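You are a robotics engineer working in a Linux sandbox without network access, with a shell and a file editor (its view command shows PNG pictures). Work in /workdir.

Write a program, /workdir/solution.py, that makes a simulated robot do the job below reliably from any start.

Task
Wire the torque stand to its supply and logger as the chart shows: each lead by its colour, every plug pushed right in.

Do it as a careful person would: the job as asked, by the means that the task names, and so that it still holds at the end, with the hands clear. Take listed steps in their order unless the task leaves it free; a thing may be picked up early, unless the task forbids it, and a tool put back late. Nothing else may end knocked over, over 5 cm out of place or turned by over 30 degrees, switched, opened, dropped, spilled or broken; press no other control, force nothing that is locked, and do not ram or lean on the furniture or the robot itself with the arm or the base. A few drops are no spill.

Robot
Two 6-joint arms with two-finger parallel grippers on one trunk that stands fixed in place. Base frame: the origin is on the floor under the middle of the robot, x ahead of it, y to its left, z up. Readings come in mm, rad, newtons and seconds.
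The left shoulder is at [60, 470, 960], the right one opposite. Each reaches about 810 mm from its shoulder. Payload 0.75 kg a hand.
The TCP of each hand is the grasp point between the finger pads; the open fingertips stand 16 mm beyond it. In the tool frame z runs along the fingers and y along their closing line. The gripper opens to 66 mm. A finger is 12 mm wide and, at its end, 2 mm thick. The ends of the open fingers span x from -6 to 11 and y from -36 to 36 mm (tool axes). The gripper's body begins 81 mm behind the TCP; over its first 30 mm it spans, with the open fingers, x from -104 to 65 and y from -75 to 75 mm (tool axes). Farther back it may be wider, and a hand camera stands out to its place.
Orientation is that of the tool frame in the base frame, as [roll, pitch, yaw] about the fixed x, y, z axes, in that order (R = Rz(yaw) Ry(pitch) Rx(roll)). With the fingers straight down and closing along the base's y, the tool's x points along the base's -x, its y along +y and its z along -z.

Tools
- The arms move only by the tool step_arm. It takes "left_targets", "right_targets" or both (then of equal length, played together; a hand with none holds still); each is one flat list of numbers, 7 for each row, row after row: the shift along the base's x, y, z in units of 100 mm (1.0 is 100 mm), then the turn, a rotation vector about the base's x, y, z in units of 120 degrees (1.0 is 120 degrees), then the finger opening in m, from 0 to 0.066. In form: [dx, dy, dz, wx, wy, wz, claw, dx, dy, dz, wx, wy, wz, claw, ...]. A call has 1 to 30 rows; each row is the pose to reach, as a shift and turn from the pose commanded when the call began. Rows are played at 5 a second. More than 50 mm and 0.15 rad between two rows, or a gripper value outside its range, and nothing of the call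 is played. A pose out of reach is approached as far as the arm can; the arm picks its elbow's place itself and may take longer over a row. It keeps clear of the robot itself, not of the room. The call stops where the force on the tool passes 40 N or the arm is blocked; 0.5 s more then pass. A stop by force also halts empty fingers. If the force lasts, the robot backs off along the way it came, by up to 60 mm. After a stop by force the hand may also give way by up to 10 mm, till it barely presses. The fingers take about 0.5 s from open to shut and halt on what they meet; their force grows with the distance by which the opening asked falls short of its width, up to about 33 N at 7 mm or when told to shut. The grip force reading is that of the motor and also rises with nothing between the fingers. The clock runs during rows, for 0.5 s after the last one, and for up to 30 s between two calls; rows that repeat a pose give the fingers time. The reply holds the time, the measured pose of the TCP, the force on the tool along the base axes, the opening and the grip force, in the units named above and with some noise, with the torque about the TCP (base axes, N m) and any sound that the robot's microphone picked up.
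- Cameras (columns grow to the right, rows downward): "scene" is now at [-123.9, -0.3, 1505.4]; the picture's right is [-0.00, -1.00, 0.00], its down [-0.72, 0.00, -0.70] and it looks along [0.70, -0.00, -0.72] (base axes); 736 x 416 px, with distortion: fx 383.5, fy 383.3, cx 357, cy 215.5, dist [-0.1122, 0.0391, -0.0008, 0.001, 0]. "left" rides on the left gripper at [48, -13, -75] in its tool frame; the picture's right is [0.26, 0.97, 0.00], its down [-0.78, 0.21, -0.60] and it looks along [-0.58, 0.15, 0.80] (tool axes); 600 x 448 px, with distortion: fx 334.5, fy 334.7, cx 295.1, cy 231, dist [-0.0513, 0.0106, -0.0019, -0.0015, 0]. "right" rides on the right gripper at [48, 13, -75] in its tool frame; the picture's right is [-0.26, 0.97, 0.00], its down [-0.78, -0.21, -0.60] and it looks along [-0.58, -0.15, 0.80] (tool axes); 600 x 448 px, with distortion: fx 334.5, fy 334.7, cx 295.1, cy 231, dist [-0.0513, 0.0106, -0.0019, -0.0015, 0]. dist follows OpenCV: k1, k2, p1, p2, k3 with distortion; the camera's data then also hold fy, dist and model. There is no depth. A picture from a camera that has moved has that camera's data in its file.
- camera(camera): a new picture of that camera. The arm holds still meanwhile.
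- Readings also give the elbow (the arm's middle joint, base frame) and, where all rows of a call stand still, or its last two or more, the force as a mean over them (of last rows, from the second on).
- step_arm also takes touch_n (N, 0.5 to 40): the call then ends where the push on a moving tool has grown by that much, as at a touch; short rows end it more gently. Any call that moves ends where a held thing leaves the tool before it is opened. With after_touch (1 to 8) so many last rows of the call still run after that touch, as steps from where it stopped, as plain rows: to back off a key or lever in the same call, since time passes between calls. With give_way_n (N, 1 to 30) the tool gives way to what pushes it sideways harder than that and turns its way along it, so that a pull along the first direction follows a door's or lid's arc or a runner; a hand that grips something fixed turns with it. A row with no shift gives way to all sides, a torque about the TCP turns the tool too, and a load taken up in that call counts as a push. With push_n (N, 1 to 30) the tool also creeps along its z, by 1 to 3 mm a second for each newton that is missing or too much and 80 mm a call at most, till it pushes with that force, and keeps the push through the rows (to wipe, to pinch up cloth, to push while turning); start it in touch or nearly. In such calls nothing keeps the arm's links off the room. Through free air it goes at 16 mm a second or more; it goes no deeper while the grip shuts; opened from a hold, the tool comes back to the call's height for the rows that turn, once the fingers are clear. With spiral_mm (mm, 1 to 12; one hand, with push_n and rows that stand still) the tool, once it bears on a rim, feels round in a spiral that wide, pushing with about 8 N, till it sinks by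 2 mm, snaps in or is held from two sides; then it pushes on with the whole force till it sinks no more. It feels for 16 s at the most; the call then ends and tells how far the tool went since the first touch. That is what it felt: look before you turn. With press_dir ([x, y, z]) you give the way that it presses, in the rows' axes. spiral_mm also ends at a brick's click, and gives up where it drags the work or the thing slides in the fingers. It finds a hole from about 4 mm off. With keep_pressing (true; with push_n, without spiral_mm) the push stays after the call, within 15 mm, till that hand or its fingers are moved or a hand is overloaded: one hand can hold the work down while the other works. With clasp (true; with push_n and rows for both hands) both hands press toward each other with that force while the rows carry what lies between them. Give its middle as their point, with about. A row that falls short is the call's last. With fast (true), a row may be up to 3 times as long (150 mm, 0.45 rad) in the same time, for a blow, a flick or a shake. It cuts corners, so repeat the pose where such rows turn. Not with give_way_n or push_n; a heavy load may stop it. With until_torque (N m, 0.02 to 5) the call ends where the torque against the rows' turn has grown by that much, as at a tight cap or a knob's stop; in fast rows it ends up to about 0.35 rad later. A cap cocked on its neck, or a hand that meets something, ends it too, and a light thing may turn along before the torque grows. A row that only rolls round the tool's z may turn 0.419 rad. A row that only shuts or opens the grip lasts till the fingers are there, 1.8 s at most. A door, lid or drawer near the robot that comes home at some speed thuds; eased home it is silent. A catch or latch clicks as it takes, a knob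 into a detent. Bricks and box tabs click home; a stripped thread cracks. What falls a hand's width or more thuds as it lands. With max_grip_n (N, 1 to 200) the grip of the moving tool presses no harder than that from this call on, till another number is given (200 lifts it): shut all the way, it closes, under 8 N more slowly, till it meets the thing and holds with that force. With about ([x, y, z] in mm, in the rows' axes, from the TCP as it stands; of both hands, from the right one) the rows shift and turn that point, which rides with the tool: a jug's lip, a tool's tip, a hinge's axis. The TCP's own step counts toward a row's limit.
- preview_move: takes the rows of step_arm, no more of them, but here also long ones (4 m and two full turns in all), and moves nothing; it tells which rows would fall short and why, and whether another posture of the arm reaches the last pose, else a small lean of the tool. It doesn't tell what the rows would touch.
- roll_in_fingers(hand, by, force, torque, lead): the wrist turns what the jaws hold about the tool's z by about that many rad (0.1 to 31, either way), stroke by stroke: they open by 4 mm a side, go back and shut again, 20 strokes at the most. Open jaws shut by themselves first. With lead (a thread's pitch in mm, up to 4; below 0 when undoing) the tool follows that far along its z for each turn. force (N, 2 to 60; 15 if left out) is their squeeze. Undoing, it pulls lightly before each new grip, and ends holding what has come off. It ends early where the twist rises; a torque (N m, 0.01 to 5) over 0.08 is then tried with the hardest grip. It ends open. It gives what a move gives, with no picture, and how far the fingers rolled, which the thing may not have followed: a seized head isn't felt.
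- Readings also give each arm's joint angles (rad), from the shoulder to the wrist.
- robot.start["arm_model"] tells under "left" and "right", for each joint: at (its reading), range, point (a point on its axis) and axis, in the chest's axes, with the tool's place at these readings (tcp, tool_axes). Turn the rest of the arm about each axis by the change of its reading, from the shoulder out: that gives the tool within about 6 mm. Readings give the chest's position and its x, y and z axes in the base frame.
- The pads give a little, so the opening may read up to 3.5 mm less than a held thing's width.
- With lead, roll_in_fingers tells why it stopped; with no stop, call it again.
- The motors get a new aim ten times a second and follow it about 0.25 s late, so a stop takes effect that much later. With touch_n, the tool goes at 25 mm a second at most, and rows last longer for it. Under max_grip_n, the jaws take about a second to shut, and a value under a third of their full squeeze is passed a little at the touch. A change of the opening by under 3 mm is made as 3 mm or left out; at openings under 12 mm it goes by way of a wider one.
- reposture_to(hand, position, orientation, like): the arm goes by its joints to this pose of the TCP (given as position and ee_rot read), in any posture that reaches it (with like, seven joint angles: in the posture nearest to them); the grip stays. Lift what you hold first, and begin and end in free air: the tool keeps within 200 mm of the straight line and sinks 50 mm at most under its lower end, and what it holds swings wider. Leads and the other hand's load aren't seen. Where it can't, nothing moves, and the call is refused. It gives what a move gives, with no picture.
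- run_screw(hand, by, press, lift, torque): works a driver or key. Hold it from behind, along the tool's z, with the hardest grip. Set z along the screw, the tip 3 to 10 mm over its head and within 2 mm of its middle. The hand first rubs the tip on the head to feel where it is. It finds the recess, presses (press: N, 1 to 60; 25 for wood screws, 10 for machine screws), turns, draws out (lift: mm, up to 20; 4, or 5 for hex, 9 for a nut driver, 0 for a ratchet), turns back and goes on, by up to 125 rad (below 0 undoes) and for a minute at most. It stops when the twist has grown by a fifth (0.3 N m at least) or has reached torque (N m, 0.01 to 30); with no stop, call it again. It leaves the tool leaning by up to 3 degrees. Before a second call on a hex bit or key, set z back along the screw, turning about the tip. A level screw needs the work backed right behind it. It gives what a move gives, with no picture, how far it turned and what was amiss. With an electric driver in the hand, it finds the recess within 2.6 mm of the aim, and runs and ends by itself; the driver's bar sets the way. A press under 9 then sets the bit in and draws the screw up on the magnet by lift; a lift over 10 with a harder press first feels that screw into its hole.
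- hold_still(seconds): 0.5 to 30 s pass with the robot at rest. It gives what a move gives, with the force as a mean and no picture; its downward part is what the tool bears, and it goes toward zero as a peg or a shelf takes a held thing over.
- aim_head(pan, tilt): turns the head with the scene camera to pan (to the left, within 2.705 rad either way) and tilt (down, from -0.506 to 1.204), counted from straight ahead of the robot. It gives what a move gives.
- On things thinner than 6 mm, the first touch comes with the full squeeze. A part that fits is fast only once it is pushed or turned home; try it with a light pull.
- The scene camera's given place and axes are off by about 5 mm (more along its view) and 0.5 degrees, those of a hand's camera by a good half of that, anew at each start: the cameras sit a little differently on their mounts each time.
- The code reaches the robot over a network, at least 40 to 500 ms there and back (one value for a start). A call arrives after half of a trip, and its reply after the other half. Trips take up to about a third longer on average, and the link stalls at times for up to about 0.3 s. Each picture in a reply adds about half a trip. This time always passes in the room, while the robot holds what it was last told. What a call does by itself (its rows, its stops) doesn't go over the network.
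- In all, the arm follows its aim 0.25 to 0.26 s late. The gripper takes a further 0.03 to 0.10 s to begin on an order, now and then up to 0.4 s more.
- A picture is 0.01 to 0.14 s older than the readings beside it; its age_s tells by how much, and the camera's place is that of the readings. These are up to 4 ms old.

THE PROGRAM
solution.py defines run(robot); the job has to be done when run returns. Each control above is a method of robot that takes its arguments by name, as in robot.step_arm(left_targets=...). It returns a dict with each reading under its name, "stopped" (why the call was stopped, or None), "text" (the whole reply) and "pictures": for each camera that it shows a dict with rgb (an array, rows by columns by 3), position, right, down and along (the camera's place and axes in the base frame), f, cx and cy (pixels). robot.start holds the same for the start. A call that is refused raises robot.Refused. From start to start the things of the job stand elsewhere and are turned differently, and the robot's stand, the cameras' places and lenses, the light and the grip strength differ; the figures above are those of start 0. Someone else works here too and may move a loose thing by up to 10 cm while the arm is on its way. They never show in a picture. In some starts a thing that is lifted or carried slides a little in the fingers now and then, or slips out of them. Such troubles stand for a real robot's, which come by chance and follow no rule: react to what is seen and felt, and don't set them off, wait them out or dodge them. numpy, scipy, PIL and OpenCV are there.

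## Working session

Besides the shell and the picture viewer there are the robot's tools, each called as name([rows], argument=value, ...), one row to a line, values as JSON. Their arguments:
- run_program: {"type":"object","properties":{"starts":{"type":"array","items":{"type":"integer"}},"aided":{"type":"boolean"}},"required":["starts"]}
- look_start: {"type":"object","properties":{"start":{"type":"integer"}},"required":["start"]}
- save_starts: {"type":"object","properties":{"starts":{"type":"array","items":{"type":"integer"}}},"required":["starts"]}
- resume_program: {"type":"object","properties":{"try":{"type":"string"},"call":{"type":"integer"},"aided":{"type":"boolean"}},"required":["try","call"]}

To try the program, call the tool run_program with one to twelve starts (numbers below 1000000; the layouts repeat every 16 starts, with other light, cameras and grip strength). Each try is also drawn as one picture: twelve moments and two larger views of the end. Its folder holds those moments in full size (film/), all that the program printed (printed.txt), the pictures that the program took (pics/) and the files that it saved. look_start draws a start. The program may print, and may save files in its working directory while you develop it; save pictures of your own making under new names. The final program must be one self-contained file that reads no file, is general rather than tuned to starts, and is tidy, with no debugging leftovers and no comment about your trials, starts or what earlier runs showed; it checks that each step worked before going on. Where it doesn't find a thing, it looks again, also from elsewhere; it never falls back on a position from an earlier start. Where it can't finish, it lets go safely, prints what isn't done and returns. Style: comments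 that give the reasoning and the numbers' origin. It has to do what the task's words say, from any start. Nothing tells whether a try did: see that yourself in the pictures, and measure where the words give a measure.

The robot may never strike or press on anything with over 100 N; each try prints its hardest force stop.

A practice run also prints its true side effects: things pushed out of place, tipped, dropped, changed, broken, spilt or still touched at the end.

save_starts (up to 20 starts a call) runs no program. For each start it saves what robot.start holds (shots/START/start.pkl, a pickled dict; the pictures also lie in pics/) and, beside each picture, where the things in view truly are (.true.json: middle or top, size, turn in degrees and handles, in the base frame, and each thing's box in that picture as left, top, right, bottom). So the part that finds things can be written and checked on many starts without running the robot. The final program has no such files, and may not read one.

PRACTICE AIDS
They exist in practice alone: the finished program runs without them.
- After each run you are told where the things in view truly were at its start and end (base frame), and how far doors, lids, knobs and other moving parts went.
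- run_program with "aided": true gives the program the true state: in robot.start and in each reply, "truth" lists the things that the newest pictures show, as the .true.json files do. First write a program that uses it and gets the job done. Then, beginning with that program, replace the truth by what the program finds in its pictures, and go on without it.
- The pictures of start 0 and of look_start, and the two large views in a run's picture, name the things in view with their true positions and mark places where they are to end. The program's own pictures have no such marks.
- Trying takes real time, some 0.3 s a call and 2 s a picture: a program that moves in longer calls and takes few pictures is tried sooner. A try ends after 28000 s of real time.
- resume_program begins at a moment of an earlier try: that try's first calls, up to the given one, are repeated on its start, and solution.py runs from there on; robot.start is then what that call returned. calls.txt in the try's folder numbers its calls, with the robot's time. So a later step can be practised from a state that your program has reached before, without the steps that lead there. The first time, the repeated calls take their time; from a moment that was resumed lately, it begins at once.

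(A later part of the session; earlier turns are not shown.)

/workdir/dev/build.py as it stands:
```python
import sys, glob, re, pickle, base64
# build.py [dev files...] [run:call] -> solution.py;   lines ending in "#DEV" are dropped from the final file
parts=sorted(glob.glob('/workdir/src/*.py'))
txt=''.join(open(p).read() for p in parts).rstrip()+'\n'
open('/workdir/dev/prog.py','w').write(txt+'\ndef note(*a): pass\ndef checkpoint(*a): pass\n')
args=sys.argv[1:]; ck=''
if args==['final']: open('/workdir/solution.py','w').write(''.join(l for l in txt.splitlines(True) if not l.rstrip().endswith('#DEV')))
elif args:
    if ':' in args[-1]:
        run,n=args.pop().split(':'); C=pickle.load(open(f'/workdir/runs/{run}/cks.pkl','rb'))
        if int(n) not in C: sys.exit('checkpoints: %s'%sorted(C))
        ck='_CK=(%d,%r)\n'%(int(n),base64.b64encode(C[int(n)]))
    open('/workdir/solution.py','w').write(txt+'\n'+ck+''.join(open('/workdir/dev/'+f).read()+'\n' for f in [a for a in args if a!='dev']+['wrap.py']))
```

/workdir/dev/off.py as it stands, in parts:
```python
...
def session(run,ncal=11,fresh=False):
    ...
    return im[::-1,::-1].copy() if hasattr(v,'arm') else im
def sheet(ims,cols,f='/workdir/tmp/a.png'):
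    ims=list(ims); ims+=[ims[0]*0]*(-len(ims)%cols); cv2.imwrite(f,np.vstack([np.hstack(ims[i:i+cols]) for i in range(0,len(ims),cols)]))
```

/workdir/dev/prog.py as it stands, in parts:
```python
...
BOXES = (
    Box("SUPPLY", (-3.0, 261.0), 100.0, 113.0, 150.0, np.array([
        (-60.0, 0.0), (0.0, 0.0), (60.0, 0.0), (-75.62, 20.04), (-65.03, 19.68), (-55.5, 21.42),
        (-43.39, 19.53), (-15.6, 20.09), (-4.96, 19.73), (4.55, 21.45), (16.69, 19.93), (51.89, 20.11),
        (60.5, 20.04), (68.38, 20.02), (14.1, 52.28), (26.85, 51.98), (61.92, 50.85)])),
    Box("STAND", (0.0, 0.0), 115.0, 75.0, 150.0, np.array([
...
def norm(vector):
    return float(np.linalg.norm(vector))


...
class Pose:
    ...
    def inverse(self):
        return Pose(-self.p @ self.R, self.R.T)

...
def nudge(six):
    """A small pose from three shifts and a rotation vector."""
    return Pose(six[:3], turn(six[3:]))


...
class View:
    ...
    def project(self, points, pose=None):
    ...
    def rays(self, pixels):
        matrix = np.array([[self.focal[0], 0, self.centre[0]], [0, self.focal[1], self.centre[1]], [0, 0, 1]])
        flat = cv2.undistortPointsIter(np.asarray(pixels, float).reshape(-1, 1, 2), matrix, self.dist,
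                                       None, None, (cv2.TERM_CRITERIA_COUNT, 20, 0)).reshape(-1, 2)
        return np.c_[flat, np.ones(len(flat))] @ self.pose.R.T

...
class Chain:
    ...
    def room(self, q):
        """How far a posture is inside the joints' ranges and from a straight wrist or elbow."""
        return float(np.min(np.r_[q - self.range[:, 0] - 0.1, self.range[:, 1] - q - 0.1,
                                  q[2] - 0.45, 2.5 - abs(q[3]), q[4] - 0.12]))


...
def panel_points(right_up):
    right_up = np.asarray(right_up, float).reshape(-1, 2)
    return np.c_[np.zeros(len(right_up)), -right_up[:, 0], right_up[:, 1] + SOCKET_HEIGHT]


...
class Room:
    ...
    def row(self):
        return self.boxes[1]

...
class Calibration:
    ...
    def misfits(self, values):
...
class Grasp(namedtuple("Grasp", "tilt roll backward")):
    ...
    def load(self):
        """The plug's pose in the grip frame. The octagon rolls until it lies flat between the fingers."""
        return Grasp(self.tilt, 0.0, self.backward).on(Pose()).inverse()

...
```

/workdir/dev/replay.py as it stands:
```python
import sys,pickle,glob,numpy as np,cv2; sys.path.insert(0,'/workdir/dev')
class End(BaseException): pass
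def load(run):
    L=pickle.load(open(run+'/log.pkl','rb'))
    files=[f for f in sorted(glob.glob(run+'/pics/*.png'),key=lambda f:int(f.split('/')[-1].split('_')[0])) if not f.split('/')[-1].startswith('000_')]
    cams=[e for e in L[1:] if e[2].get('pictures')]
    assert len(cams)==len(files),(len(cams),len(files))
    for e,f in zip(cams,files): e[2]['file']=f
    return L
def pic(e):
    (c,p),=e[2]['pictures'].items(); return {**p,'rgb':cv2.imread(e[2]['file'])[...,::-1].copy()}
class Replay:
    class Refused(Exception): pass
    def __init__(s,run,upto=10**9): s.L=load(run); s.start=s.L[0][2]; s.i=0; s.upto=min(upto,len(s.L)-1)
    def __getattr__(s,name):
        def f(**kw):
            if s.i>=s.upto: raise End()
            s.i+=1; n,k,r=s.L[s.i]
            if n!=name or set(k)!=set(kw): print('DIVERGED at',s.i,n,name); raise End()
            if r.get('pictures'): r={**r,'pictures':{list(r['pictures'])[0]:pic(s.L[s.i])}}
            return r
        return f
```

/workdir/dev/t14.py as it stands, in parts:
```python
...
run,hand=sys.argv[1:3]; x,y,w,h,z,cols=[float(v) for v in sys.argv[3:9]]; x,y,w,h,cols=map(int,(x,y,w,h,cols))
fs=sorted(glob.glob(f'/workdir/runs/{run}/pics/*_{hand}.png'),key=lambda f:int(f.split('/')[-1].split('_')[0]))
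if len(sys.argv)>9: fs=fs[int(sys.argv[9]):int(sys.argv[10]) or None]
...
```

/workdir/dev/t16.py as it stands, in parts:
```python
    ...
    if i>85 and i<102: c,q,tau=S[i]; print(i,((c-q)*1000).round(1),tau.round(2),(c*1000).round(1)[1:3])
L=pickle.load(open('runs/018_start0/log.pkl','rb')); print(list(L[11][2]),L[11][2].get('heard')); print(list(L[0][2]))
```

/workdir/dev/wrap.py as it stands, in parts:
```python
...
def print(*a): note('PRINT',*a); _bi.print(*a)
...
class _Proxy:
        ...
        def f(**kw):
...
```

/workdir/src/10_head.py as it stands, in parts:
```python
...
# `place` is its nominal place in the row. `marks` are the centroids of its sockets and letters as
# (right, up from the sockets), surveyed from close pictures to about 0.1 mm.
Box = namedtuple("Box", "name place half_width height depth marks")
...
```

run_program(starts=[0,8,12], aided=true)

```text
start 0: the program ran to its end; ended at 3446 s after 2837 calls; force stops 1, the hardest at 40 N; side effects: none; picture: runs/019_start0/film.png
truly, at the start (base frame, mm): red lead middle [357.0, 430.0, 743.0]; red plug middle [374.0, 298.0, 746.0], turned 16.0 degrees; red plug middle [411.0, 309.0, 746.0], turned 16.0 degrees; blue lead middle [491.0, 354.0, 743.0]; blue plug middle [439.0, 232.0, 746.0], turned -26.0 degrees; blue plug middle [473.0, 216.0, 746.0], turned -26.0 degrees; black lead middle [395.0, -9.0, 742.0]; black plug middle [432.0, 109.0, 746.0], turned 32.0 degrees; black plug middle [465.0, 128.0, 746.0], turned 32.0 degrees; yellow lead middle [447.0, -124.0, 743.0]; yellow plug middle [421.0, 3.0, 746.0], turned 3.0 degrees; yellow plug middle [459.0, 5.0, 746.0], turned 3.0 degrees; white lead middle [416.0, -304.0, 743.0]; white plug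 middle [365.0, -180.0, 746.0], turned 14.0 degrees; white plug middle [402.0, -171.0, 746.0], turned 14.0 degrees
truly, at the end (base frame, mm): red lead middle [372.0, 296.0, 752.0]; red plug middle [461.0, 156.0, 749.0], turned 51.0 degrees; red plug middle [509.0, 370.0, 781.0], turned 91.0 degrees; blue lead middle [371.0, 215.0, 750.0]; blue plug middle [469.0, 82.0, 747.0], turned 53.0 degrees; blue plug middle [509.0, 310.0, 782.0], turned 91.0 degrees; black lead middle [413.0, 56.0, 762.0]; black plug middle [510.0, -150.0, 782.0], turned -90.0 degrees; black plug middle [512.0, 250.0, 782.0], turned -89.0 degrees; yellow lead middle [354.0, -87.0, 700.0]; yellow plug middle [317.0, -99.0, 514.0], turned 7.0 degrees; yellow plug middle [512.0, -31.0, 782.0], turned -90.0 degrees; white lead middle [407.0, -127.0, 760.0]; white plug middle [511.0, 23.0, 782.0], turned -89.0 degrees; white plug middle [511.0, -270.0, 782.0], turned -91.0 degrees
no black plug where one was seen; looking again
the blue plug doesn't go into STAND BRAKE; looking again
the red plug doesn't go into STAND MOTOR; looking again
the red plug doesn't go into STAND MOTOR; looking again
the white plug doesn't go into STAND TORQUE; looking again
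the white plug doesn't go into STAND TORQUE; looking again
the red plug doesn't go into STAND MOTOR; looking again
the right arm was stopped: stopped in row 9 (right hand): the held thing left the tool; the commanded pose is now the measured one; looking again
the red plug doesn't go into STAND MOTOR; looking again
the black plug doesn't go into LOGGER CH 1; looking again
the blue plug doesn't go into STAND BRAKE; looking again
the blue plug doesn't go into STAND BRAKE; looking again
the blue plug doesn't go into STAND BRAKE; looking again
the red plug doesn't go into STAND MOTOR; looking again
something is in the way beside the black plug; looking again
the red plug doesn't go into STAND MOTOR; looking again
the blue plug doesn't go into STAND BRAKE; looking again
the blue plug doesn't go into STAND BRAKE; looking again
the black plug doesn't go into LOGGER CH 1; looking again
the red plug doesn't go into STAND MOTOR; looking again
the red plug doesn't go into STAND MOTOR; looking again
the blue plug doesn't go into STAND BRAKE; looking again
the blue plug doesn't go into STAND BRAKE; looking again
not wired: STAND MOTOR, STAND BRAKE, LOGGER CH 2

start 8: the program ran to its end; ended at 4365 s after 3146 calls; force stops 0; side effects: none; picture: runs/019_start8/film.png
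truly, at the start (base frame, mm): red lead middle [340.0, 351.0, 743.0]; red plug middle [337.0, 218.0, 746.0], turned 7.0 degrees; red plug middle [375.0, 223.0, 746.0], turned 7.0 degrees; blue lead middle [450.0, 316.0, 743.0]; blue plug middle [430.0, 180.0, 746.0], turned 0.0 degrees; blue plug middle [468.0, 180.0, 746.0], turned 0.0 degrees; black lead middle [411.0, -132.0, 742.0]; black plug middle [440.0, 0.0, 746.0], turned 22.0 degrees; black plug middle [476.0, 15.0, 746.0], turned 22.0 degrees; yellow lead middle [419.0, -251.0, 743.0]; yellow plug middle [440.0, -122.0, 747.0], turned -30.0 degrees; yellow plug middle [473.0, -140.0, 746.0], turned -30.0 degrees; white lead middle [363.0, -407.0, 743.0]; white plug middle [344.0, -274.0, 746.0], turned 0.0 degrees; white plug middle [382.0, -274.0, 746.0], turned 0.0 degrees
truly, at the end (base frame, mm): red lead middle [376.0, 237.0, 752.0]; red plug middle [463.0, 89.0, 746.0], turned 43.0 degrees; red plug middle [509.0, 320.0, 782.0], turned 91.0 degrees; blue lead middle [372.0, 166.0, 749.0]; blue plug middle [468.0, 19.0, 746.0], turned 48.0 degrees; blue plug middle [509.0, 260.0, 781.0], turned 91.0 degrees; black lead middle [336.0, -195.0, 743.0]; black plug middle [510.0, -200.0, 781.0], turned -90.0 degrees; black plug middle [445.0, -275.0, 753.0], turned -54.0 degrees; yellow lead middle [411.0, -321.0, 749.0]; yellow plug middle [512.0, -260.0, 782.0], turned -90.0 degrees; yellow plug middle [499.0, -254.0, 747.0], turned -72.0 degrees; white lead middle [406.0, -175.0, 760.0]; white plug middle [511.0, -27.0, 782.0], turned -89.0 degrees; white plug middle [512.0, -320.0, 782.0], turned -91.0 degrees
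the yellow plug is not between the fingers; looking again
the black plug doesn't go into LOGGER CH 1; looking again
the blue plug doesn't go into STAND BRAKE; looking again
the blue plug doesn't go into STAND BRAKE; looking again
the blue plug doesn't go into STAND BRAKE; looking again
the black plug doesn't go into LOGGER CH 1; looking again
the blue plug doesn't go into STAND BRAKE; looking again
the red plug doesn't go into STAND MOTOR; looking again
the red plug doesn't go into STAND MOTOR; looking again
the red plug doesn't go into STAND MOTOR; looking again
the red plug doesn't go into STAND MOTOR; looking again
the white plug doesn't go into STAND TORQUE; looking again
the white plug doesn't go into STAND TORQUE; looking again
the white plug doesn't go into STAND TORQUE; looking again
the red plug doesn't go into STAND MOTOR; looking again
the black plug doesn't go into LOGGER CH 1; looking again
the blue plug doesn't go into STAND BRAKE; looking again
the black plug doesn't go into LOGGER CH 1; looking again
the red plug doesn't go into STAND MOTOR; looking again
the blue plug doesn't go into STAND BRAKE; looking again
the red plug doesn't go into STAND MOTOR; looking again
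the black plug doesn't go into LOGGER CH 1; looking again
the blue plug doesn't go into STAND BRAKE; looking again
the red plug doesn't go into STAND MOTOR; looking again
the blue plug doesn't go into STAND BRAKE; looking again
no black plug where one was seen; looking again
no black plug where one was seen; looking again
no black plug where one was seen; looking again
not wired: SUPPLY MON, STAND MOTOR, STAND BRAKE, STAND SPEED

start 12: the program ran to its end; ended at 1563 s after 1000 calls; force stops 1, the hardest at 45 N; side effects: ts black lead is still touched; ts yellow lead is still touched; picture: runs/019_start12/film.png
truly, at the start (base frame, mm): red lead middle [270.0, 388.0, 741.0]; red plug middle [315.0, 263.0, 746.0], turned 28.0 degrees; red plug middle [348.0, 281.0, 746.0], turned 28.0 degrees; blue lead middle [441.0, 324.0, 743.0]; blue plug middle [400.0, 194.0, 746.0], turned -14.0 degrees; blue plug middle [437.0, 185.0, 746.0], turned -14.0 degrees; black lead middle [380.0, -153.0, 743.0]; black plug middle [402.0, 13.0, 746.0], turned -14.0 degrees; black plug middle [439.0, 3.0, 746.0], turned -13.0 degrees; yellow lead middle [425.0, -221.0, 743.0]; yellow plug middle [386.0, -97.0, 746.0], turned 9.0 degrees; yellow plug middle [431.0, -91.0, 746.0], turned 3.0 degrees; white lead middle [344.0, -347.0, 743.0]; white plug middle [327.0, -214.0, 746.0], turned -1.0 degrees; white plug middle [363.0, -215.0, 747.0], turned -1.0 degrees
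truly, at the end (base frame, mm): red lead middle [317.0, 250.0, 750.0]; red plug middle [375.0, 87.0, 746.0], turned 28.0 degrees; red plug middle [459.0, 320.0, 781.0], turned 91.0 degrees; blue lead middle [348.0, 188.0, 770.0]; blue plug middle [459.0, 259.0, 781.0], turned 92.0 degrees; blue plug middle [413.0, 40.0, 747.0], turned 18.0 degrees; black lead middle [419.0, -202.0, 820.0]; black plug middle [460.0, -200.0, 782.0], turned -90.0 degrees; black plug middle [412.0, -33.0, 746.0], turned -97.0 degrees; yellow lead middle [419.0, -236.0, 819.0]; yellow plug middle [461.0, -260.0, 783.0], turned -89.0 degrees; yellow plug middle [462.0, -82.0, 782.0], turned -88.0 degrees; white lead middle [254.0, -359.0, 730.0]; white plug middle [306.0, -224.0, 746.0], turned -30.0 degrees; white plug middle [387.0, -322.0, 746.0], turned -65.0 degrees
something is in the way beside the white plug; looking again
the blue plug doesn't go into STAND BRAKE; looking again
the blue plug doesn't go into STAND BRAKE; looking again
the red plug doesn't go into STAND MOTOR; looking again
the red plug doesn't go into STAND MOTOR; looking again
something is in the way beside the black plug; looking again
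no black plug where one was seen; looking again
the blue plug doesn't go into STAND BRAKE; looking again
the white plug doesn't go into LOGGER CH 3; looking again
the right arm was stopped: stopped in row 6 (right hand): the force on the tool passed its limit at 45 N (the readings are from after the stop); the commanded pose is now the measured one
not wired: SUPPLY MON, STAND MOTOR, STAND BRAKE, STAND TORQUE, LOGGER CH 3
```

```bash
cd /workdir; git add src dev/*.py >/dev/null 2>&1; git -c user.name=a -c user.email=a@b commit -qm first; grep -n '==\|PRINT\|real' runs/019_start0/out.txt | head -14 | cut -c1-130; awk '/== blue left STAND BRAKE/{c++} c==1' runs/019_start0/out.txt | head -48 | cut -c1-170
```

```text
4:[61] == yellow right STAND SPEED [-69.  -46.    6.5] 90.00
27:[93] == blue left None [-55.  168.    6.5] -114.00
36:[112] == black left None [-63.   76.    6.5] 120.00
45:[131] == white right LOGGER CH 3 [-127.  -226.     6.5] 102.00
132:[237] == red left SUPPLY OUT 1 [-117.   262.     6.5] -72.00
156:[271] == blue left SUPPLY OUT 2 [-101.   104.     6.5] -120.00
192:[319] == black left SUPPLY MON [-117.    48.     6.5] 90.00
204:[344] == black left SUPPLY MON [-85.   66.    6.5] 90.00
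205:[346] PRINT no black plug where one was seen; looking again
207:[353] == blue left STAND BRAKE [-107.   196.     6.5] -72.00
287:[448] PRINT the blue plug doesn't go into STAND BRAKE; looking again
289:[456] == blue left STAND BRAKE [-57.   20.    6.5] -48.00
298:[475] == red left STAND MOTOR [-153.   244.     6.5] -54.00
307:[494] == red left STAND MOTOR [-99.  204.    6.5] -60.00
[353] == blue left STAND BRAKE [-107.   196.     6.5] -72.00
[355] hover [ 2.18 -2.55 -1.  ] 0.58 1.00 Grasp(tilt=0.38, roll=0.0, backward=False)
[355] landing [0.   0.01 0.01 0.01 0.01 0.02 0.02 0.02 0.02 0.03 0.03]
[357] near [-0.3   0.38  1.05] 0.99 z 6.41 offset 0
[358] down [-1.89  1.53 -0.38] [-2.99  2.05  2.3 ]
[360] shut 11.90 [-9.04  1.8  -1.76]
[362] load [0.66 0.58 0.12] [-0.07  1.82 -0.91] 0.93 1 11.90
[364] load [ 0.33  0.11 -0.23] [-0.18 -0.56 -0.17] 0.90 1 11.90
[366] load [ 0.06  0.02 -0.06] [-0.06 -0.14  0.02] 0.94 1 11.90
[366] marks [ 1.11 -0.22] [ 1.03 -0.14]
[368] load [-0.07 -0.02  0.06] [-0.1  -0.02  0.04] 0.96 1 11.90
[368] marks [ 1.21 -0.48] [ 1.1  -0.47]
[369] step -6 [-6.88  0.48 -0.77] [-4.77  5.84  0.97]
[370] step -3.50 [-3.7   0.54 -0.19] [-4.49  5.1   1.42]
[371] step -1.50 [-1.88  0.03 -0.97] [-5.35  5.61  0.91]
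[372] step 1.50 [-0.9  -1.54 -0.9 ] [-11.83   9.83   5.23]
[373] press 6 [-0.8  -1.46 -1.1 ] [-8.44 -0.25  7.64] 11.80
[374] press 10 [-0.79 -1.46 -1.09] [-11.38   0.52   4.42] 11.80
[374] MISS
[378] load [0.04 0.12 0.18] [-0.16 -0.97  0.43] 0.94 1 11.80
[380] load [-0.15 -0.03 -0.07] [0.07 0.86 0.15] 0.95 1 11.80
[380] marks [ 1.18 -0.38] [ 1.29 -0.28] [ 1.22 -0.27]
[382] load [-0.14 -0.04  0.12] [-0.01  0.18  0.03] 0.93 1 11.80
[382] marks [ 1.21 -0.5 ] [ 1.34 -0.34] [ 1.23 -0.32]
[383] step -6 [-6.35  0.86  0.08] [-4.43  5.24  1.19]
[384] step -3.50 [-4.31  0.11 -0.29] [-5.    5.8   1.09]
[385] step -1.50 [-1.89  0.19 -0.36] [-5.33  5.77  1.08]
[386] step 1.50 [-0.88 -0.59 -0.65] [-9.05  6.86  2.29]
[387] press 6 [-0.88 -0.6  -0.65] [-7.6   1.03  2.22] 11.80
[388] press 10 [ 0.85 -0.68  0.68] [-11.35   4.53  -0.2 ] 11.80
[388] MISS
[392] load [ 0.25  0.1  -0.04] [ 0.   -0.69  0.02] 0.93 1 11.80
[394] load [-0.11 -0.02 -0.08] [0.12 0.43 0.03] 0.94 1 11.80
[394] marks [ 1.27 -0.3 ] [ 1.18 -0.28] [ 1.1  -0.31]
[396] load [-0.16 -0.04  0.08] [0.01 0.33 0.05] 0.96 1 11.80
[396] marks [ 1.18 -0.82] [ 1.3  -0.66] [ 1.14 -0.63]
[397] step -6 [-4.77 -0.12 -0.77] [-5.02  5.59  1.19]
[398] step -3.50 [-2.93 -1.15  0.36] [-1.8   2.06  0.26]
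[399] step -1.50 [-2.1   0.49 -0.89] [-4.45  5.26  1.07]
[400] step 1.50 [-1.18 -0.14 -1.67] [-7.2   6.95  1.77]
[401] press 6 [-1.08 -0.12 -1.67] [-6.45  1.04  2.11] 11.80
[402] press 10 [-0.99 -0.12 -1.57] [-8.59  0.63  2.55] 11.80
[402] MISS
[406] load [0.15 0.06 0.17] [-0.1  -1.47 -0.12] 0.96 1 11.80
[408] load [-0.08 -0.02 -0.12] [-0.    0.77  0.12] 0.95 1 11.80
[408] marks [ 0.89 -0.39] [ 1.04 -0.31] [ 0.99 -0.38] [ 0.89 -0.31]
[410] load [-0.08 -0.01  0.06] [ 0.01 -0.1  -0.01] 0.95 1 11.80
[410] marks [ 0.93 -0.62] [ 1.09 -0.39] [ 0.97 -0.35]bash: git: command not found
```

```bash
cd /workdir; tail -qn1 runs/019*/out.txt; cat > dev/st.py <<'EOF'
import sys,re,numpy as np
def vec(s): return [np.array(m.split(),float) for m in re.findall(r'\[([-\d. e+]+)\]',s)[1:]]
def attempts(run):
    cur=None; A=[]; head=''
    for l in open(run+'/out.txt'):
        w=l.split()
        if len(w)<2: continue
        if w[1]=='==': head=' '.join(w[2:4])+' '+' '.join(w[4:]).split('[')[0]; n=0
        if w[1]=='step' and w[2]=='-6': cur=dict(head=head,call=w[0],steps=[],press=[],ok=False,n=n); n+=1; A.append(cur)
        if w[1]=='step': cur['steps'].append(vec(l))
        if w[1]=='press': cur['press'].append([float(w[2])]+vec(l))
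        if 'snap' in l and cur: cur['ok']=True
    return A
if __name__=='__main__':
  for run in sys.argv[2:]:
    seen={}
    for a in attempts(run):
        seen[a['head']]=seen.get(a['head'],0)+1
        if a['ok'] or seen[a['head']]<=int(sys.argv[1]): print(run[-2:],a['call'],a['head'][:30].ljust(30),a['n'],'OK ' if a['ok'] else '-- ','%.1f %.1f'%tuple(a['steps'][-1][0][1:]),'| %.1f'%a['steps'][-1][0][0],' '.join('%.1f'%p[1][0] for p in a['press']),'F %.0f'%a['press'][-1][2][0] if a['press'] else '')
EOF
python3 dev/st.py 3 runs/019_start0 runs/019_start8 runs/019_start12
```

```text
[2837] real 4899.80 cpu 76.87
[1000] real 2662.52 cpu 38.38
[3146] real 5297.71 cpu 86.66
t0 [77] yellow right STAND SPEED       0 OK  0.3 0.6 | -0.1 2.2 4.4 6.3 8.1 11.1 F -17
t0 [148] white right LOGGER CH 3        0 --  -0.8 -0.0 | 0.1 0.3 0.4 F -7
t0 [162] white right LOGGER CH 3        1 --  0.2 -0.3 | 0.5 0.6 0.6 F -11
t0 [176] white right LOGGER CH 3        2 --  -1.6 -0.9 | -0.3 -0.2 -0.2 F -7
t0 [218] white right LOGGER CH 3        5 OK  0.8 -1.0 | 1.1 2.3 4.2 6.6 8.4 9.7 10.1 10.1 13.3 F -17
t0 [254] red left SUPPLY OUT 1          0 OK  1.0 -0.1 | 0.8 1.8 2.8 4.4 5.7 7.4 9.2 F -16
t0 [288] blue left SUPPLY OUT 2         0 --  2.2 -0.1 | 0.8 1.0 1.7 F -12
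t0 [302] blue left SUPPLY OUT 2         1 OK  -0.5 -0.0 | 1.2 2.0 2.1 2.1 2.9 5.5 10.3 F -17
t0 [369] blue left STAND BRAKE          0 --  -1.5 -0.9 | -0.9 -0.8 -0.8 F -11
t0 [383] blue left STAND BRAKE          1 --  -0.6 -0.7 | -0.9 -0.9 0.8 F -11
t0 [397] blue left STAND BRAKE          2 --  -0.1 -1.7 | -1.2 -1.1 -1.0 F -9
t0 [510] red left STAND MOTOR           0 --  -0.7 -0.1 | -1.1 -1.1 -0.1 F -10
t0 [524] red left STAND MOTOR           1 --  -0.6 -1.2 | -1.7 -1.4 -0.6 F -12
t0 [538] red left STAND MOTOR           2 --  -1.2 -1.0 | -1.0 -0.6 0.6 F -12
t0 [716] white right STAND TORQUE       0 --  0.1 -1.2 | -2.5 -2.5 -2.4 F -11
t0 [730] white right STAND TORQUE       1 --  -0.1 0.0 | -0.3 0.8 0.9 F -8
t0 [744] white right STAND TORQUE       2 --  1.5 -0.4 | -1.6 -0.2 0.6 F -8
t0 [1063] white right STAND TORQUE       2 OK  0.4 -0.5 | 0.2 1.3 2.2 4.4 5.8 7.3 8.3 8.7 10.6 F -21
t0 [1218] black left SUPPLY MON          0 --  -0.7 -0.3 | -0.3 1.8 2.5 2.5 2.6 2.6 2.8 2.8 3.4 3.9 4.1 F -33
t0 [1240] black left SUPPLY MON          1 OK  -0.8 -0.8 | 1.2 2.7 3.3 3.7 6.3 9.7 12.7 14.7 16.6 F -27
t0 [1275] black right LOGGER CH 1        0 --  1.2 0.1 | 2.2 3.7 3.6 3.7 3.9 3.9 3.8 4.0 4.0 4.1 4.4 F -30
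t0 [1297] black right LOGGER CH 1        1 --  2.1 -0.3 | 1.9 3.5 3.7 3.7 3.8 3.8 3.8 3.9 3.9 3.9 4.0 F -31
t0 [1319] black right LOGGER CH 1        2 --  0.3 -0.6 | 1.9 3.4 3.5 3.5 3.6 3.6 3.6 3.7 3.7 4.0 4.0 F -35
t0 [2506] black right LOGGER CH 1        5 OK  0.4 0.0 | 1.6 3.3 4.1 6.5 10.0 11.9 13.2 15.9 F -22
t8 [81] yellow right LOGGER CH 2       0 --  0.4 -0.3 | 0.3 1.1 1.9 F -8
t8 [95] yellow right LOGGER CH 2       1 --  -0.4 -0.7 | 0.2 1.4 2.4 5.3 7.7 9.6 9.6 10.0 12.9 16.2 20.9 F -28
t8 [117] yellow right LOGGER CH 2       2 --  0.4 -0.2 | -0.4 0.3 2.9 4.6 4.8 4.8 5.6 6.0 6.0 10.9 F -24
t8 [157] blue left SUPPLY OUT 2         0 --  -0.8 1.4 | 0.6 1.1 1.6 F -12
t8 [171] blue left SUPPLY OUT 2         1 OK  -0.7 -0.3 | 0.4 2.1 3.4 5.1 6.4 9.4 F -15
t8 [206] black right LOGGER CH 1        0 --  -0.6 -0.5 | 2.4 2.8 3.0 2.9 3.0 3.0 3.1 3.2 3.2 5.0 7.1 F -32
t8 [228] black right LOGGER CH 1        1 --  -0.7 -0.8 | 0.6 3.5 3.6 3.7 3.7 3.7 3.8 3.9 5.0 5.0 5.1 F -30
t8 [250] black right LOGGER CH 1        2 --  0.0 -0.6 | 0.9 3.5 3.6 3.5 3.6 3.7 3.8 3.9 3.9 4.5 5.5 F -33
t8 [341] blue left STAND BRAKE          0 --  -1.2 -1.1 | -1.9 -1.6 -1.5 F -13
t8 [355] blue left STAND BRAKE          1 --  -1.5 -0.2 | -1.2 -0.8 -0.7 F -14
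t8 [369] blue left STAND BRAKE          2 --  -1.3 -0.7 | -0.9 -0.1 0.8 F -11
t8 [650] red left SUPPLY OUT 1          0 OK  -0.3 -0.8 | 1.6 2.5 4.1 4.7 5.1 5.2 5.5 5.5 6.0 8.7 10.4 F -28
t8 [838] yellow right LOGGER CH 2       0 OK  0.2 -0.7 | 1.9 3.1 4.0 5.6 8.0 9.7 11.8 13.9 F -22
t8 [977] white right LOGGER CH 3        0 OK  0.5 0.1 | 1.7 3.0 5.2 7.0 7.5 8.6 9.6 13.4 F -23
t8 [1012] red left STAND MOTOR           0 --  -0.5 -1.4 | -1.5 -1.4 -1.1 F -17
t8 [1026] red left STAND MOTOR           1 --  -1.0 -0.7 | -1.3 -1.1 -1.0 F -10
t8 [1040] red left STAND MOTOR           2 --  -1.7 -0.5 | -1.2 -1.0 -0.4 F -12
t8 [1425] white right STAND TORQUE       0 --  0.7 -0.1 | -1.6 -1.6 1.0 F -7
t8 [1439] white right STAND TORQUE       1 --  1.5 -0.8 | -1.8 -1.8 1.8 F -4
t8 [1453] white right STAND TORQUE       2 --  0.9 -0.9 | -1.8 -1.6 -1.4 F -7
t8 [1836] white right STAND TORQUE       0 OK  0.5 0.5 | -0.3 0.5 2.8 4.1 5.8 7.5 9.6 F -20
t8 [2889] black right LOGGER CH 1        1 OK  0.3 -0.4 | 3.1 5.0 7.6 10.5 12.9 15.8 F -22
12 [105] yellow right STAND SPEED       0 --  0.4 -0.5 | 0.2 0.3 1.6 F -6
12 [119] yellow right STAND SPEED       1 --  0.4 0.3 | -0.1 0.8 1.6 F -8
12 [133] yellow right STAND SPEED       2 OK  0.5 -0.7 | -0.1 1.2 2.2 2.6 5.5 8.0 11.9 F -18
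12 [166] yellow right LOGGER CH 2       0 OK  0.0 -1.4 | 1.3 2.6 3.1 3.3 4.6 8.2 10.0 12.6 F -17
12 [200] black right LOGGER CH 1        0 OK  -0.2 -0.4 | 1.6 2.9 2.9 4.3 7.4 10.7 13.8 F -14
12 [234] blue left SUPPLY OUT 2         0 --  1.4 -0.5 | 0.1 1.6 2.0 F -13
12 [248] blue left SUPPLY OUT 2         1 --  0.3 0.1 | 0.3 1.6 1.6 F -12
12 [262] blue left SUPPLY OUT 2         2 --  -0.8 -0.8 | 0.7 0.9 1.7 F -13
12 [276] blue left SUPPLY OUT 2         3 OK  0.3 -0.9 | 0.1 1.2 2.3 3.7 4.2 5.4 7.1 9.3 F -23
12 [324] red left SUPPLY OUT 1          0 OK  -0.8 -0.4 | 3.1 3.5 4.0 4.6 6.6 8.9 12.0 F -16
12 [359] blue left STAND BRAKE          0 --  0.1 -1.4 | -2.8 -2.7 -2.1 F -8
12 [373] blue left STAND BRAKE          1 --  -0.9 -0.5 | -2.0 -1.7 -1.2 F -10
12 [387] blue left STAND BRAKE          2 --  0.3 -1.0 | -1.1 -0.7 0.4 F -7
12 [565] red left STAND MOTOR           0 --  -0.7 -0.6 | -1.5 -1.4 -1.2 F -10
12 [579] red left STAND MOTOR           1 --  -1.3 -0.5 | -2.1 -2.0 -2.0 F -10
12 [593] red left STAND MOTOR           2 --  -0.6 -1.3 | -1.8 -1.3 -0.4 F -7
12 [919] white right LOGGER CH 3        0 --  10.4 0.3 | -0.9 0.0 F -8
12 [932] white right LOGGER CH 3        1 --  6.3 0.1 | -0.1 0.5 F -11
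12 [945] white right LOGGER CH 3        2 --  4.2 -0.4 | 0.0 0.1 F -14
```

```bash
cd /workdir; mkdir -p bak; cp -r src bak/src1; cat > dev/v.py <<'EOF'
import sys,pickle,glob,cv2,numpy as np
# v.py run zoom cols x,y,w,h call call ... : the last picture at or before each call
run='/workdir/runs/'+sys.argv[1]; z=float(sys.argv[2]); cols=int(sys.argv[3]); x,y,w,h=map(int,sys.argv[4].split(','))
def index(run):
    L=pickle.load(open(run+'/log.pkl','rb')); n=int(open(run+'/calls.txt').read().split('\n')[-2].split()[0]); base=n-(len(L)-1)
    files=[f for f in sorted(glob.glob(run+'/pics/*.png'),key=lambda f:int(f.split('/')[-1].split('_')[0])) if not f.split('/')[-1].startswith('000_')]
    cams=[i+base for i,e in enumerate(L) if i and e[2].get('pictures')]; return dict(zip(cams,files[-len(cams):]))
I=index(run); ims=[]
for a in sys.argv[5:]:
    if a.startswith('0') and '_' in a: I=index('/workdir/runs/'+a); continue
    ks=[k for k in I if int(a.split('-')[0])<=k<=int(a.split('-')[1])] if '-' in a else [max(k for k in I if k<=int(a))]
    for k in ks:
        im=cv2.imread(I[k]); im=im if 'scene' in I[k] else im[::-1,::-1]
        im=cv2.resize(im[y:y+h,x:x+w] if 'scene' not in I[k] else cv2.resize(im[120:340,130:620],(w,w*220//490)),None,fx=z,fy=z,interpolation=cv2.INTER_CUBIC if z>1 else cv2.INTER_AREA)
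        o=np.zeros((round(h*z),round(w*z),3),np.uint8); im=im[:o.shape[0],:o.shape[1]]; o[:im.shape[0],:im.shape[1]]=im
        cv2.putText(o,str(k),(3,12),0,.45,(0,255,255),1); ims.append(o)
ims+=[ims[0]*0]*(-len(ims)%cols); cv2.imwrite('/workdir/tmp/a.png',np.vstack([np.hstack(ims[i:i+cols]) for i in range(0,len(ims),cols)]))
EOF
sed -n '/^\[18[0-9]\] ==/,/^\[222\]/p' runs/019_start8/out.txt | grep -v 'press\|step\|landing' | head -14 | cut -c1-140; sed -n '/^\[61\] ==/,/^\[125\]/p' runs/019_start8/out.txt | grep -v 'step\|landing\|marks' | head -32 | cut -c1-140; python3 dev/v.py 019_start8 1.9 5 230,160,150,200 195-219 92-112
```

```text
[187] == black right LOGGER CH 1 [-51.   14.    6.5] 114.00
[189] hover [ 2.34  3.37 -1.  ] 0.06 0.54 Grasp(tilt=0.38, roll=-0.3, backward=False)
[191] hover [-0.23 -4.25  1.75] -0.92 0.72 Grasp(tilt=0.3, roll=-0.3, backward=False)
[193] near [ 0.37 -0.21  0.67] 0.50 z 7.53 offset 0
[194] down [ 1.09 -1.28  0.35] [-6.92 -8.09  3.78]
[197] shut 12.50 [-12.86   0.06  -1.14]
[199] load [ 1.35 -0.65 -0.39] [ 0.18  4.97 -1.25] 0.36 9 12.50
[201] load [ 1.07 -0.32 -0.46] [-0.12 -1.43  0.21] 0.59 9 11.80
[203] load [ 0.4  -0.01 -0.44] [0.12 0.18 0.05] 0.64 1 11.80
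[203] marks [0.4  0.98] [0.31 1.03] [0.3  1.04]
[205] load [ 0.43 -0.06 -0.29] [ 0.25 -0.24 -0.05] 0.61 1 11.80
[205] marks [0.16 0.87] [0.08 0.9 ] [0.11 0.99]
[219] MISS
[223] load [-4.81 -0.06 -0.61] [ 0.25  3.69 -0.27] 0.58 9 11.80
```

View /workdir/tmp/a.png

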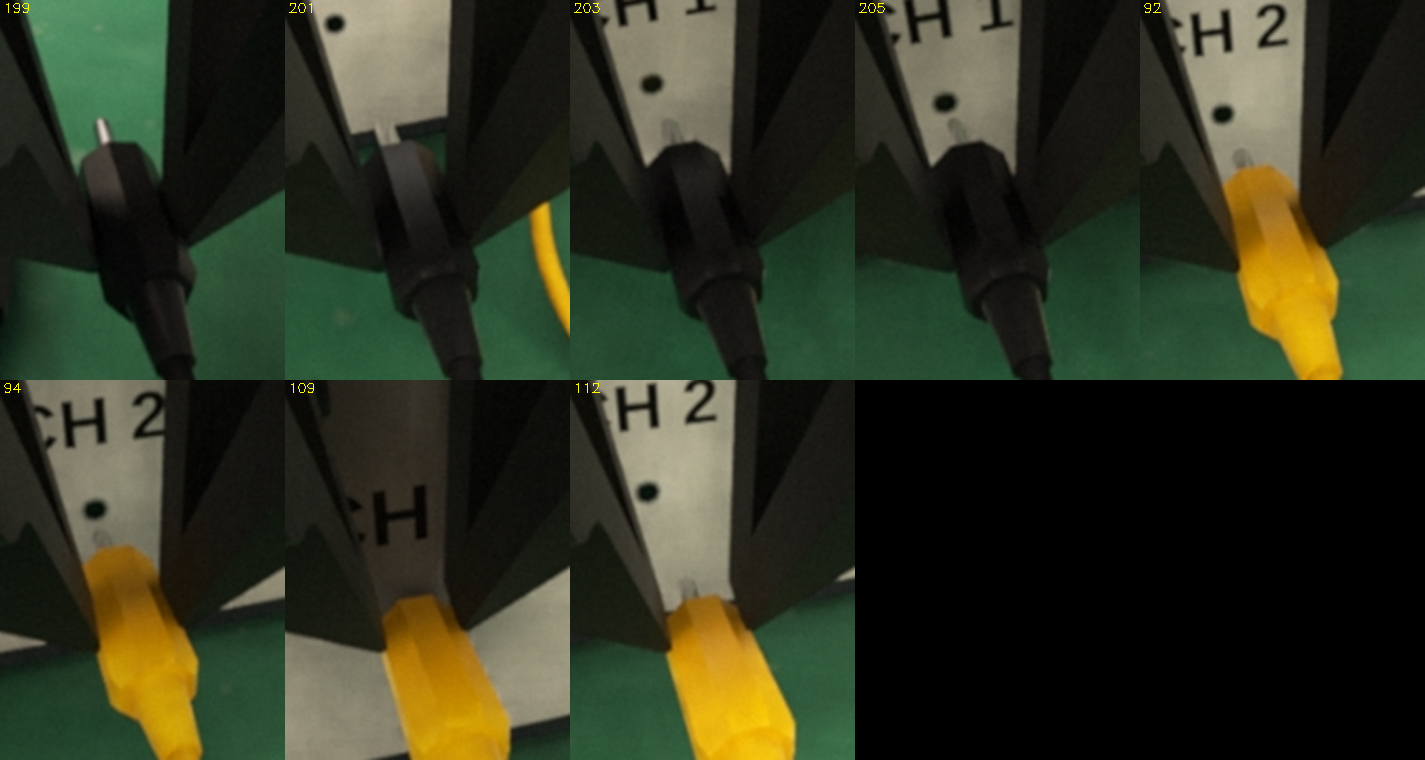

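```bash
cd /workdir; awk -F'[][]' '$2>=62 && $2<=127' runs/019_start8/out.txt | grep -v 'step\|landing\|marks' | cut -c1-110 | head -44; python3 dev/v.py 019_start8 2.6 5 250,180,110,170 220 242 264 2888 87 019_start0 1232 1289 1311 1333 2505
```

```text
[63] right views 11 1.20
[65] loose red[-187.  220.]-84 red[-149.  222.]-84 blue[-57. 180.]-90 blue[-93. 180.]-90 black[-87.   0.]114 b
[65] == yellow right LOGGER CH 2 [ -55.  -140.     6.5] 60.00
[67] hover [ 0.4  -4.15  1.84] -0.11 1.00 Grasp(tilt=0.38, roll=-0.15, backward=False)
[69] near [ 0.09 -0.33  0.01] 0.99 z 8.88 offset 0
[70] down [-1.02 -0.12  0.17] [-3.45 -3.5   1.82]
[72] shut 11.80 [-10.74  -1.18   0.13]
[74] load [ 0.21  0.11 -0.45] [1.25 3.22 0.13] 0.77 1 11.80
[76] load [ 0.4  -0.03 -0.2 ] [ 1.18 -0.71  0.25] 0.82 1 11.80
[78] load [ 0.01  0.04 -0.43] [0.63 0.88 0.06] 0.81 1 11.80
[80] load [ 0.08 -0.02  0.01] [ 0.68 -0.23  0.02] 0.81 1 11.80
[85] press 6 [1.08 0.12 0.1 ] [-3.76  0.27  0.01] 11.80
[86] press 10 [1.92 0.47 1.1 ] [-7.83 -1.07 -0.53] 11.80
[86] MISS
[90] load [ 0.38 -0.25 -0.58] [ 0.36  0.19 -0.16] 0.86 1 11.80
[92] load [ 0.14  0.05 -0.2 ] [0.28 0.14 0.13] 0.84 1 11.80
[94] load [0.   0.04 0.03] [ 0.26 -0.13  0.07] 0.84 1 11.80
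[99] press 6 [ 1.4  -0.06 -0.43] [-5.87 -1.55  0.1 ] 11.80
[100] press 10 [2.4  0.29 0.17] [-9.   -1.22 -0.91] 11.80
[101] press 14 [5.33 0.55 1.85] [-9.64 -0.9  -0.61] 11.80
[102] press 18 [7.69 0.22 2.62] [-14.2   -0.56   1.17] 11.80
[103] press 22 [9.57 0.29 2.42] [-22.08  -0.68   3.02] 11.80
[104] press 25 [9.62 0.43 2.22] [-25.63  -2.01   1.53] 11.80
[105] press 28 [9.99 0.49 1.98] [-28.02  -2.06   1.  ] 11.80
[106] press 30 [12.94  0.35  2.45] [-28.48  -2.17  -0.06] 11.80
[107] press 32 [16.19  0.13  2.73] [-28.14  -1.82  -0.35] 11.80
[108] press 34 [20.93  0.5   3.56] [-28.37  -0.69  -1.7 ] 11.80
[108] MISS
[112] load [-10.56   0.17  -0.46] [-0.32 -3.19  1.18] 0.74 9 11.80
[114] load [-0.93 -0.47 -2.28] [ 0.25  6.93 -1.54] 0.94 1 11.80
[116] load [ 0.16 -0.05 -0.26] [ 0.22  0.68 -0.17] 0.92 1 11.80
[121] press 6 [ 0.35 -0.48  0.21] [-6.67 -1.04  0.17] 11.80
[122] press 10 [ 2.93 -0.15  2.06] [-6.84 -0.43 -0.25] 11.80
[123] press 14 [ 4.58 -0.09  2.91] [-13.1   -2.05   0.58] 11.80
[124] press 18 [ 4.77 -0.09  2.72] [-21.88  -2.74   3.31] 11.80
[125] press 22 [ 4.77 -0.19  2.62] [-23.11  -2.04   2.2 ] 11.80
[126] press 25 [ 5.64 -0.13  3.08] [-24.73  -0.2    1.02] 11.80
[127] press 28 [ 6.04 -0.1   3.08] [-27.06  -0.1    0.23] 11.80
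```

View /workdir/tmp/a.png

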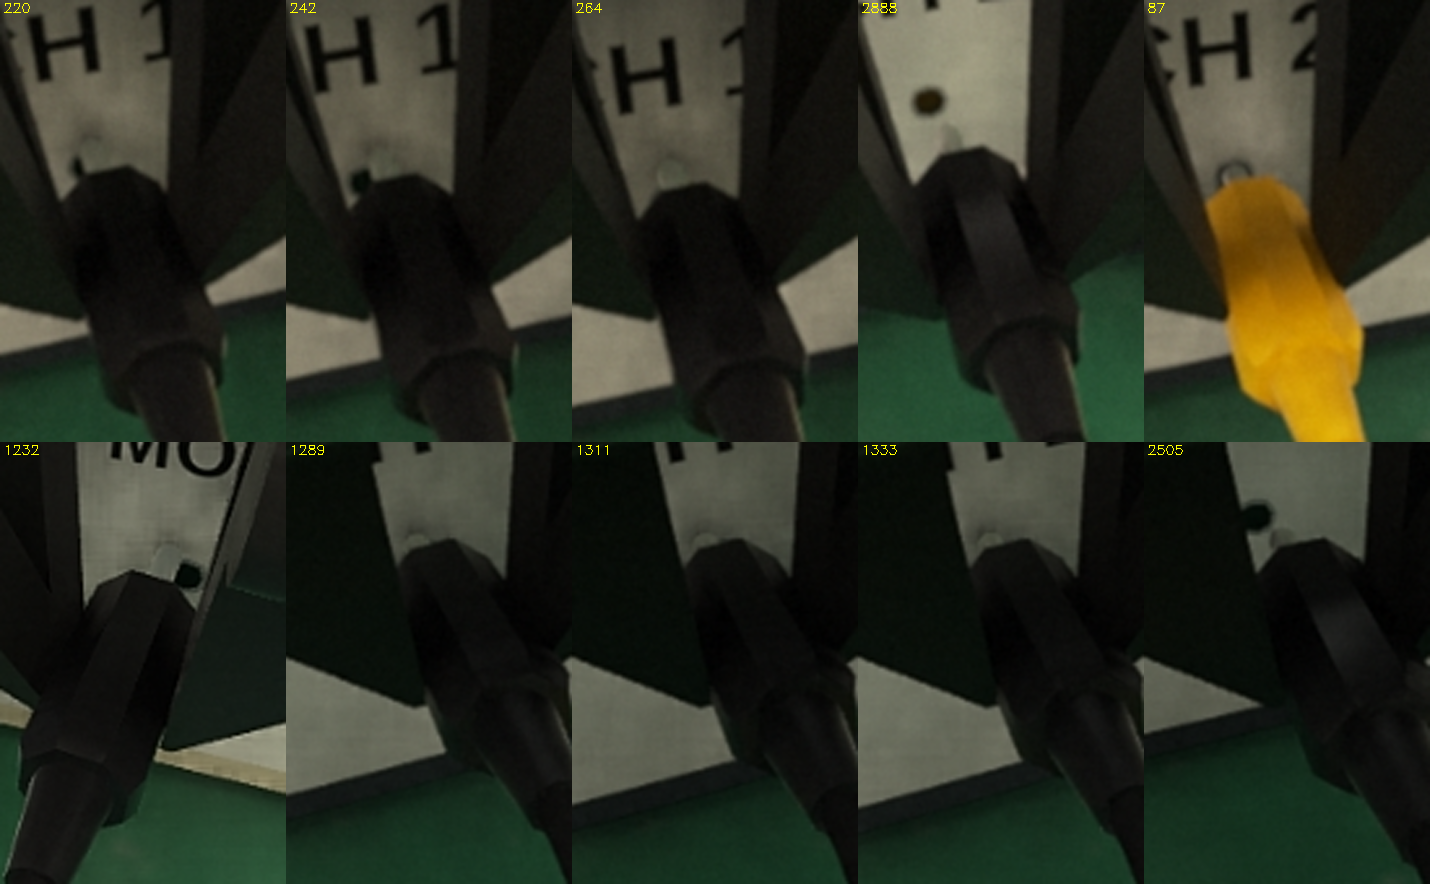

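```bash
cd /workdir; cat > dev/t18.py <<'EOF'
# re-survey the marks: free camera pose per view, sockets fixed
from off import *
import prog
B=list(BOXES); m=B[1].marks*54/55
prog.BOXES=BOXES=(B[0]._replace(place=(0.,260.)),B[1]._replace(marks=m),B[2]._replace(place=(0.,-260.)))
obs=[]
for run in ['runs/019_start0','runs/019_start12']+[f'runs/014_start{s}' for s in range(8,16)]:
    A,cal,L,view=session(run,fresh=True)
    print(run[5:],'row',cal.room.row.p,'rms',np.mean([x.std() for x in cal.misfits(cal.values)]).round(2),'boxes',(cal.values[28:]*cal.SPREAD[28:]*[1,1,57.3,1,1,57.3,1,1,57.3]).round(1))
    for v,found,_ in cal.sightings:
        v.rgb=None
        for i,(loc,px) in found.items():
            if len(px)>=11: obs.append((v,i,[int(np.argmin(np.linalg.norm(panel_points(BOXES[i].marks)-l,axis=1))) for l in loc],px,cal.room.boxes[i]))
M=[b.marks.copy() for b in BOXES]
for it in range(12):
    R=[[[] for _ in m] for m in M]
    for v,i,idx,px,pose in obs:
        pts=pose(panel_points(M[i][idx])); p0=v.pose
        v.pose=p0@nudge(least_squares(lambda s:(v.project(pts,p0@nudge(s))-px).ravel(),np.zeros(6),max_nfev=4).x)
        loc=pose.inverse(); eye,rays=loc(v.pose.p),v.rays(px)@loc.R.T; f=(eye-rays*eye[0]/rays[:,:1])[:,1:]*[-1,1]-[0,42]
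        for k,p in zip(idx,f): R[i][k].append(p)
    for i in range(3):
        N=np.array([np.median(r,0) if len(r)>2 else M[i][k] for k,r in enumerate(R[i])]); ns=4 if i==1 else 3
        a=(N[:ns]@[1,1j]); b=BOXES[i].marks[:ns]@[1,1j]; s,t=np.polyfit(a,b,1); z=s*(N@[1,1j])+t; M[i]=np.c_[z.real,z.imag]
for i in range(3): print([tuple(map(float,p)) for p in M[i].round(2)]); print(np.abs(M[i]-BOXES[i].marks).max(0),[len(r) for r in R[i]])
EOF
python3 dev/build.py; time python3 dev/t18.py
```

```text
019_start0 row [524.89  50.93 738.41] rms 0.52 boxes [-0.1  0.2  0.1  0.4  0.  -0.1 -0.6 -0.2  0. ]
019_start12 row [479.96  -1.66 741.97] rms 0.47 boxes [ 1.  -0.2  0.1 -0.8  0.1  0.  -0.3 -0.1 -0. ]
014_start8 row [524.25   0.8  738.84] rms 0.53 boxes [ 0.3  0.1 -0.  -0.1 -0.  -0.1 -0.  -0.2  0. ]
014_start9 row [472.13  98.73 739.02] rms 0.51 boxes [ 0.4 -0.2 -0.  -0.2  0.  -0.1 -0.4  0.2  0.1]
014_start10 row [470.19   2.36 741.13] rms 0.49 boxes [ 0.1 -0.1  0.1  0.2 -0.  -0.1 -0.8  0.2  0. ]
014_start11 row [420.91   3.11 739.84] rms 0.48 boxes [ 0.7 -0.1 -0.1 -0.7 -0.  -0.   0.2 -0.   0.2]
014_start12 row [480.13  -1.11 742.39] rms 0.52 boxes [ 1.  -0.2  0.  -0.8  0.1 -0.  -0.2  0.  -0. ]
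014_start13 row [524.56 -43.89 738.89] rms 0.53 boxes [-0.2 -0.2 -0.  -0.4  0.1 -0.   0.2 -0.1  0. ]
014_start14 row [475.17  -2.67 741.26] rms 0.46 boxes [-0.1  0.1  0.1  0.3 -0.  -0.1 -0.2  0.  -0. ]
014_start15 row [477.01   1.42 742.34] rms 0.55 boxes [ 0.2  0.2  0.1  0.2 -0.  -0.  -0.2  0.1 -0. ]
[(-59.99, -0.01), (-0.01, 0.01), (60.01, -0.01), (-75.53, 20.06), (-64.89, 19.69), (-55.32, 21.39), (-43.21, 19.51), (-15.47, 20.07), (-4.85, 19.7), (4.73, 21.41), (16.86, 19.87), (52.01, 20.04), (60.61, 19.99), (68.47, 19.96), (14.24, 52.21), (26.92, 51.9), (62.07, 50.74)]
[0.18 0.11] [49, 53, 30, 45, 43, 43, 49, 53, 52, 51, 51, 21, 16, 19, 53, 43, 25]
[(-81.01, 0.0), (-26.99, 0.01), (27.02, -0.02), (80.98, 0.01), (-97.08, 20.18), (-88.1, 20.1), (-80.28, 21.21), (-72.78, 20.09), (-64.55, 20.39), (-43.74, 20.07), (-35.26, 20.38), (-26.77, 19.77), (-18.92, 20.07), (-10.88, 20.08), (7.81, 22.02), (14.96, 21.02), (22.62, 21.3), (30.99, 20.33), (38.66, 20.74), (45.58, 21.0), (64.41, 20.05), (72.05, 20.9), (79.93, 20.08), (88.08, 20.09), (96.93, 20.12)]
[0.09 0.05] [59, 79, 74, 57, 47, 54, 57, 56, 54, 61, 60, 68, 76, 76, 75, 76, 70, 58, 52, 51, 47, 50, 53, 51, 48]
[(-60.0, -0.0), (-0.0, 0.0), (60.0, -0.0), (-72.05, 20.08), (-60.92, 20.08), (-47.5, 19.57), (-12.0, 20.1), (-0.81, 20.09), (12.61, 19.92), (48.07, 20.1), (59.27, 20.1), (73.08, 20.03), (7.71, 50.76), (22.37, 52.33), (36.39, 52.16), (50.73, 52.15), (63.59, 52.31), (76.94, 52.79)]
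[0.14 0.09] [32, 66, 63, 18, 25, 34, 63, 66, 66, 63, 62, 58, 65, 66, 66, 62, 55, 44]
real	2m4.665s
user	2m39.422s
sys	0m4.435s
```

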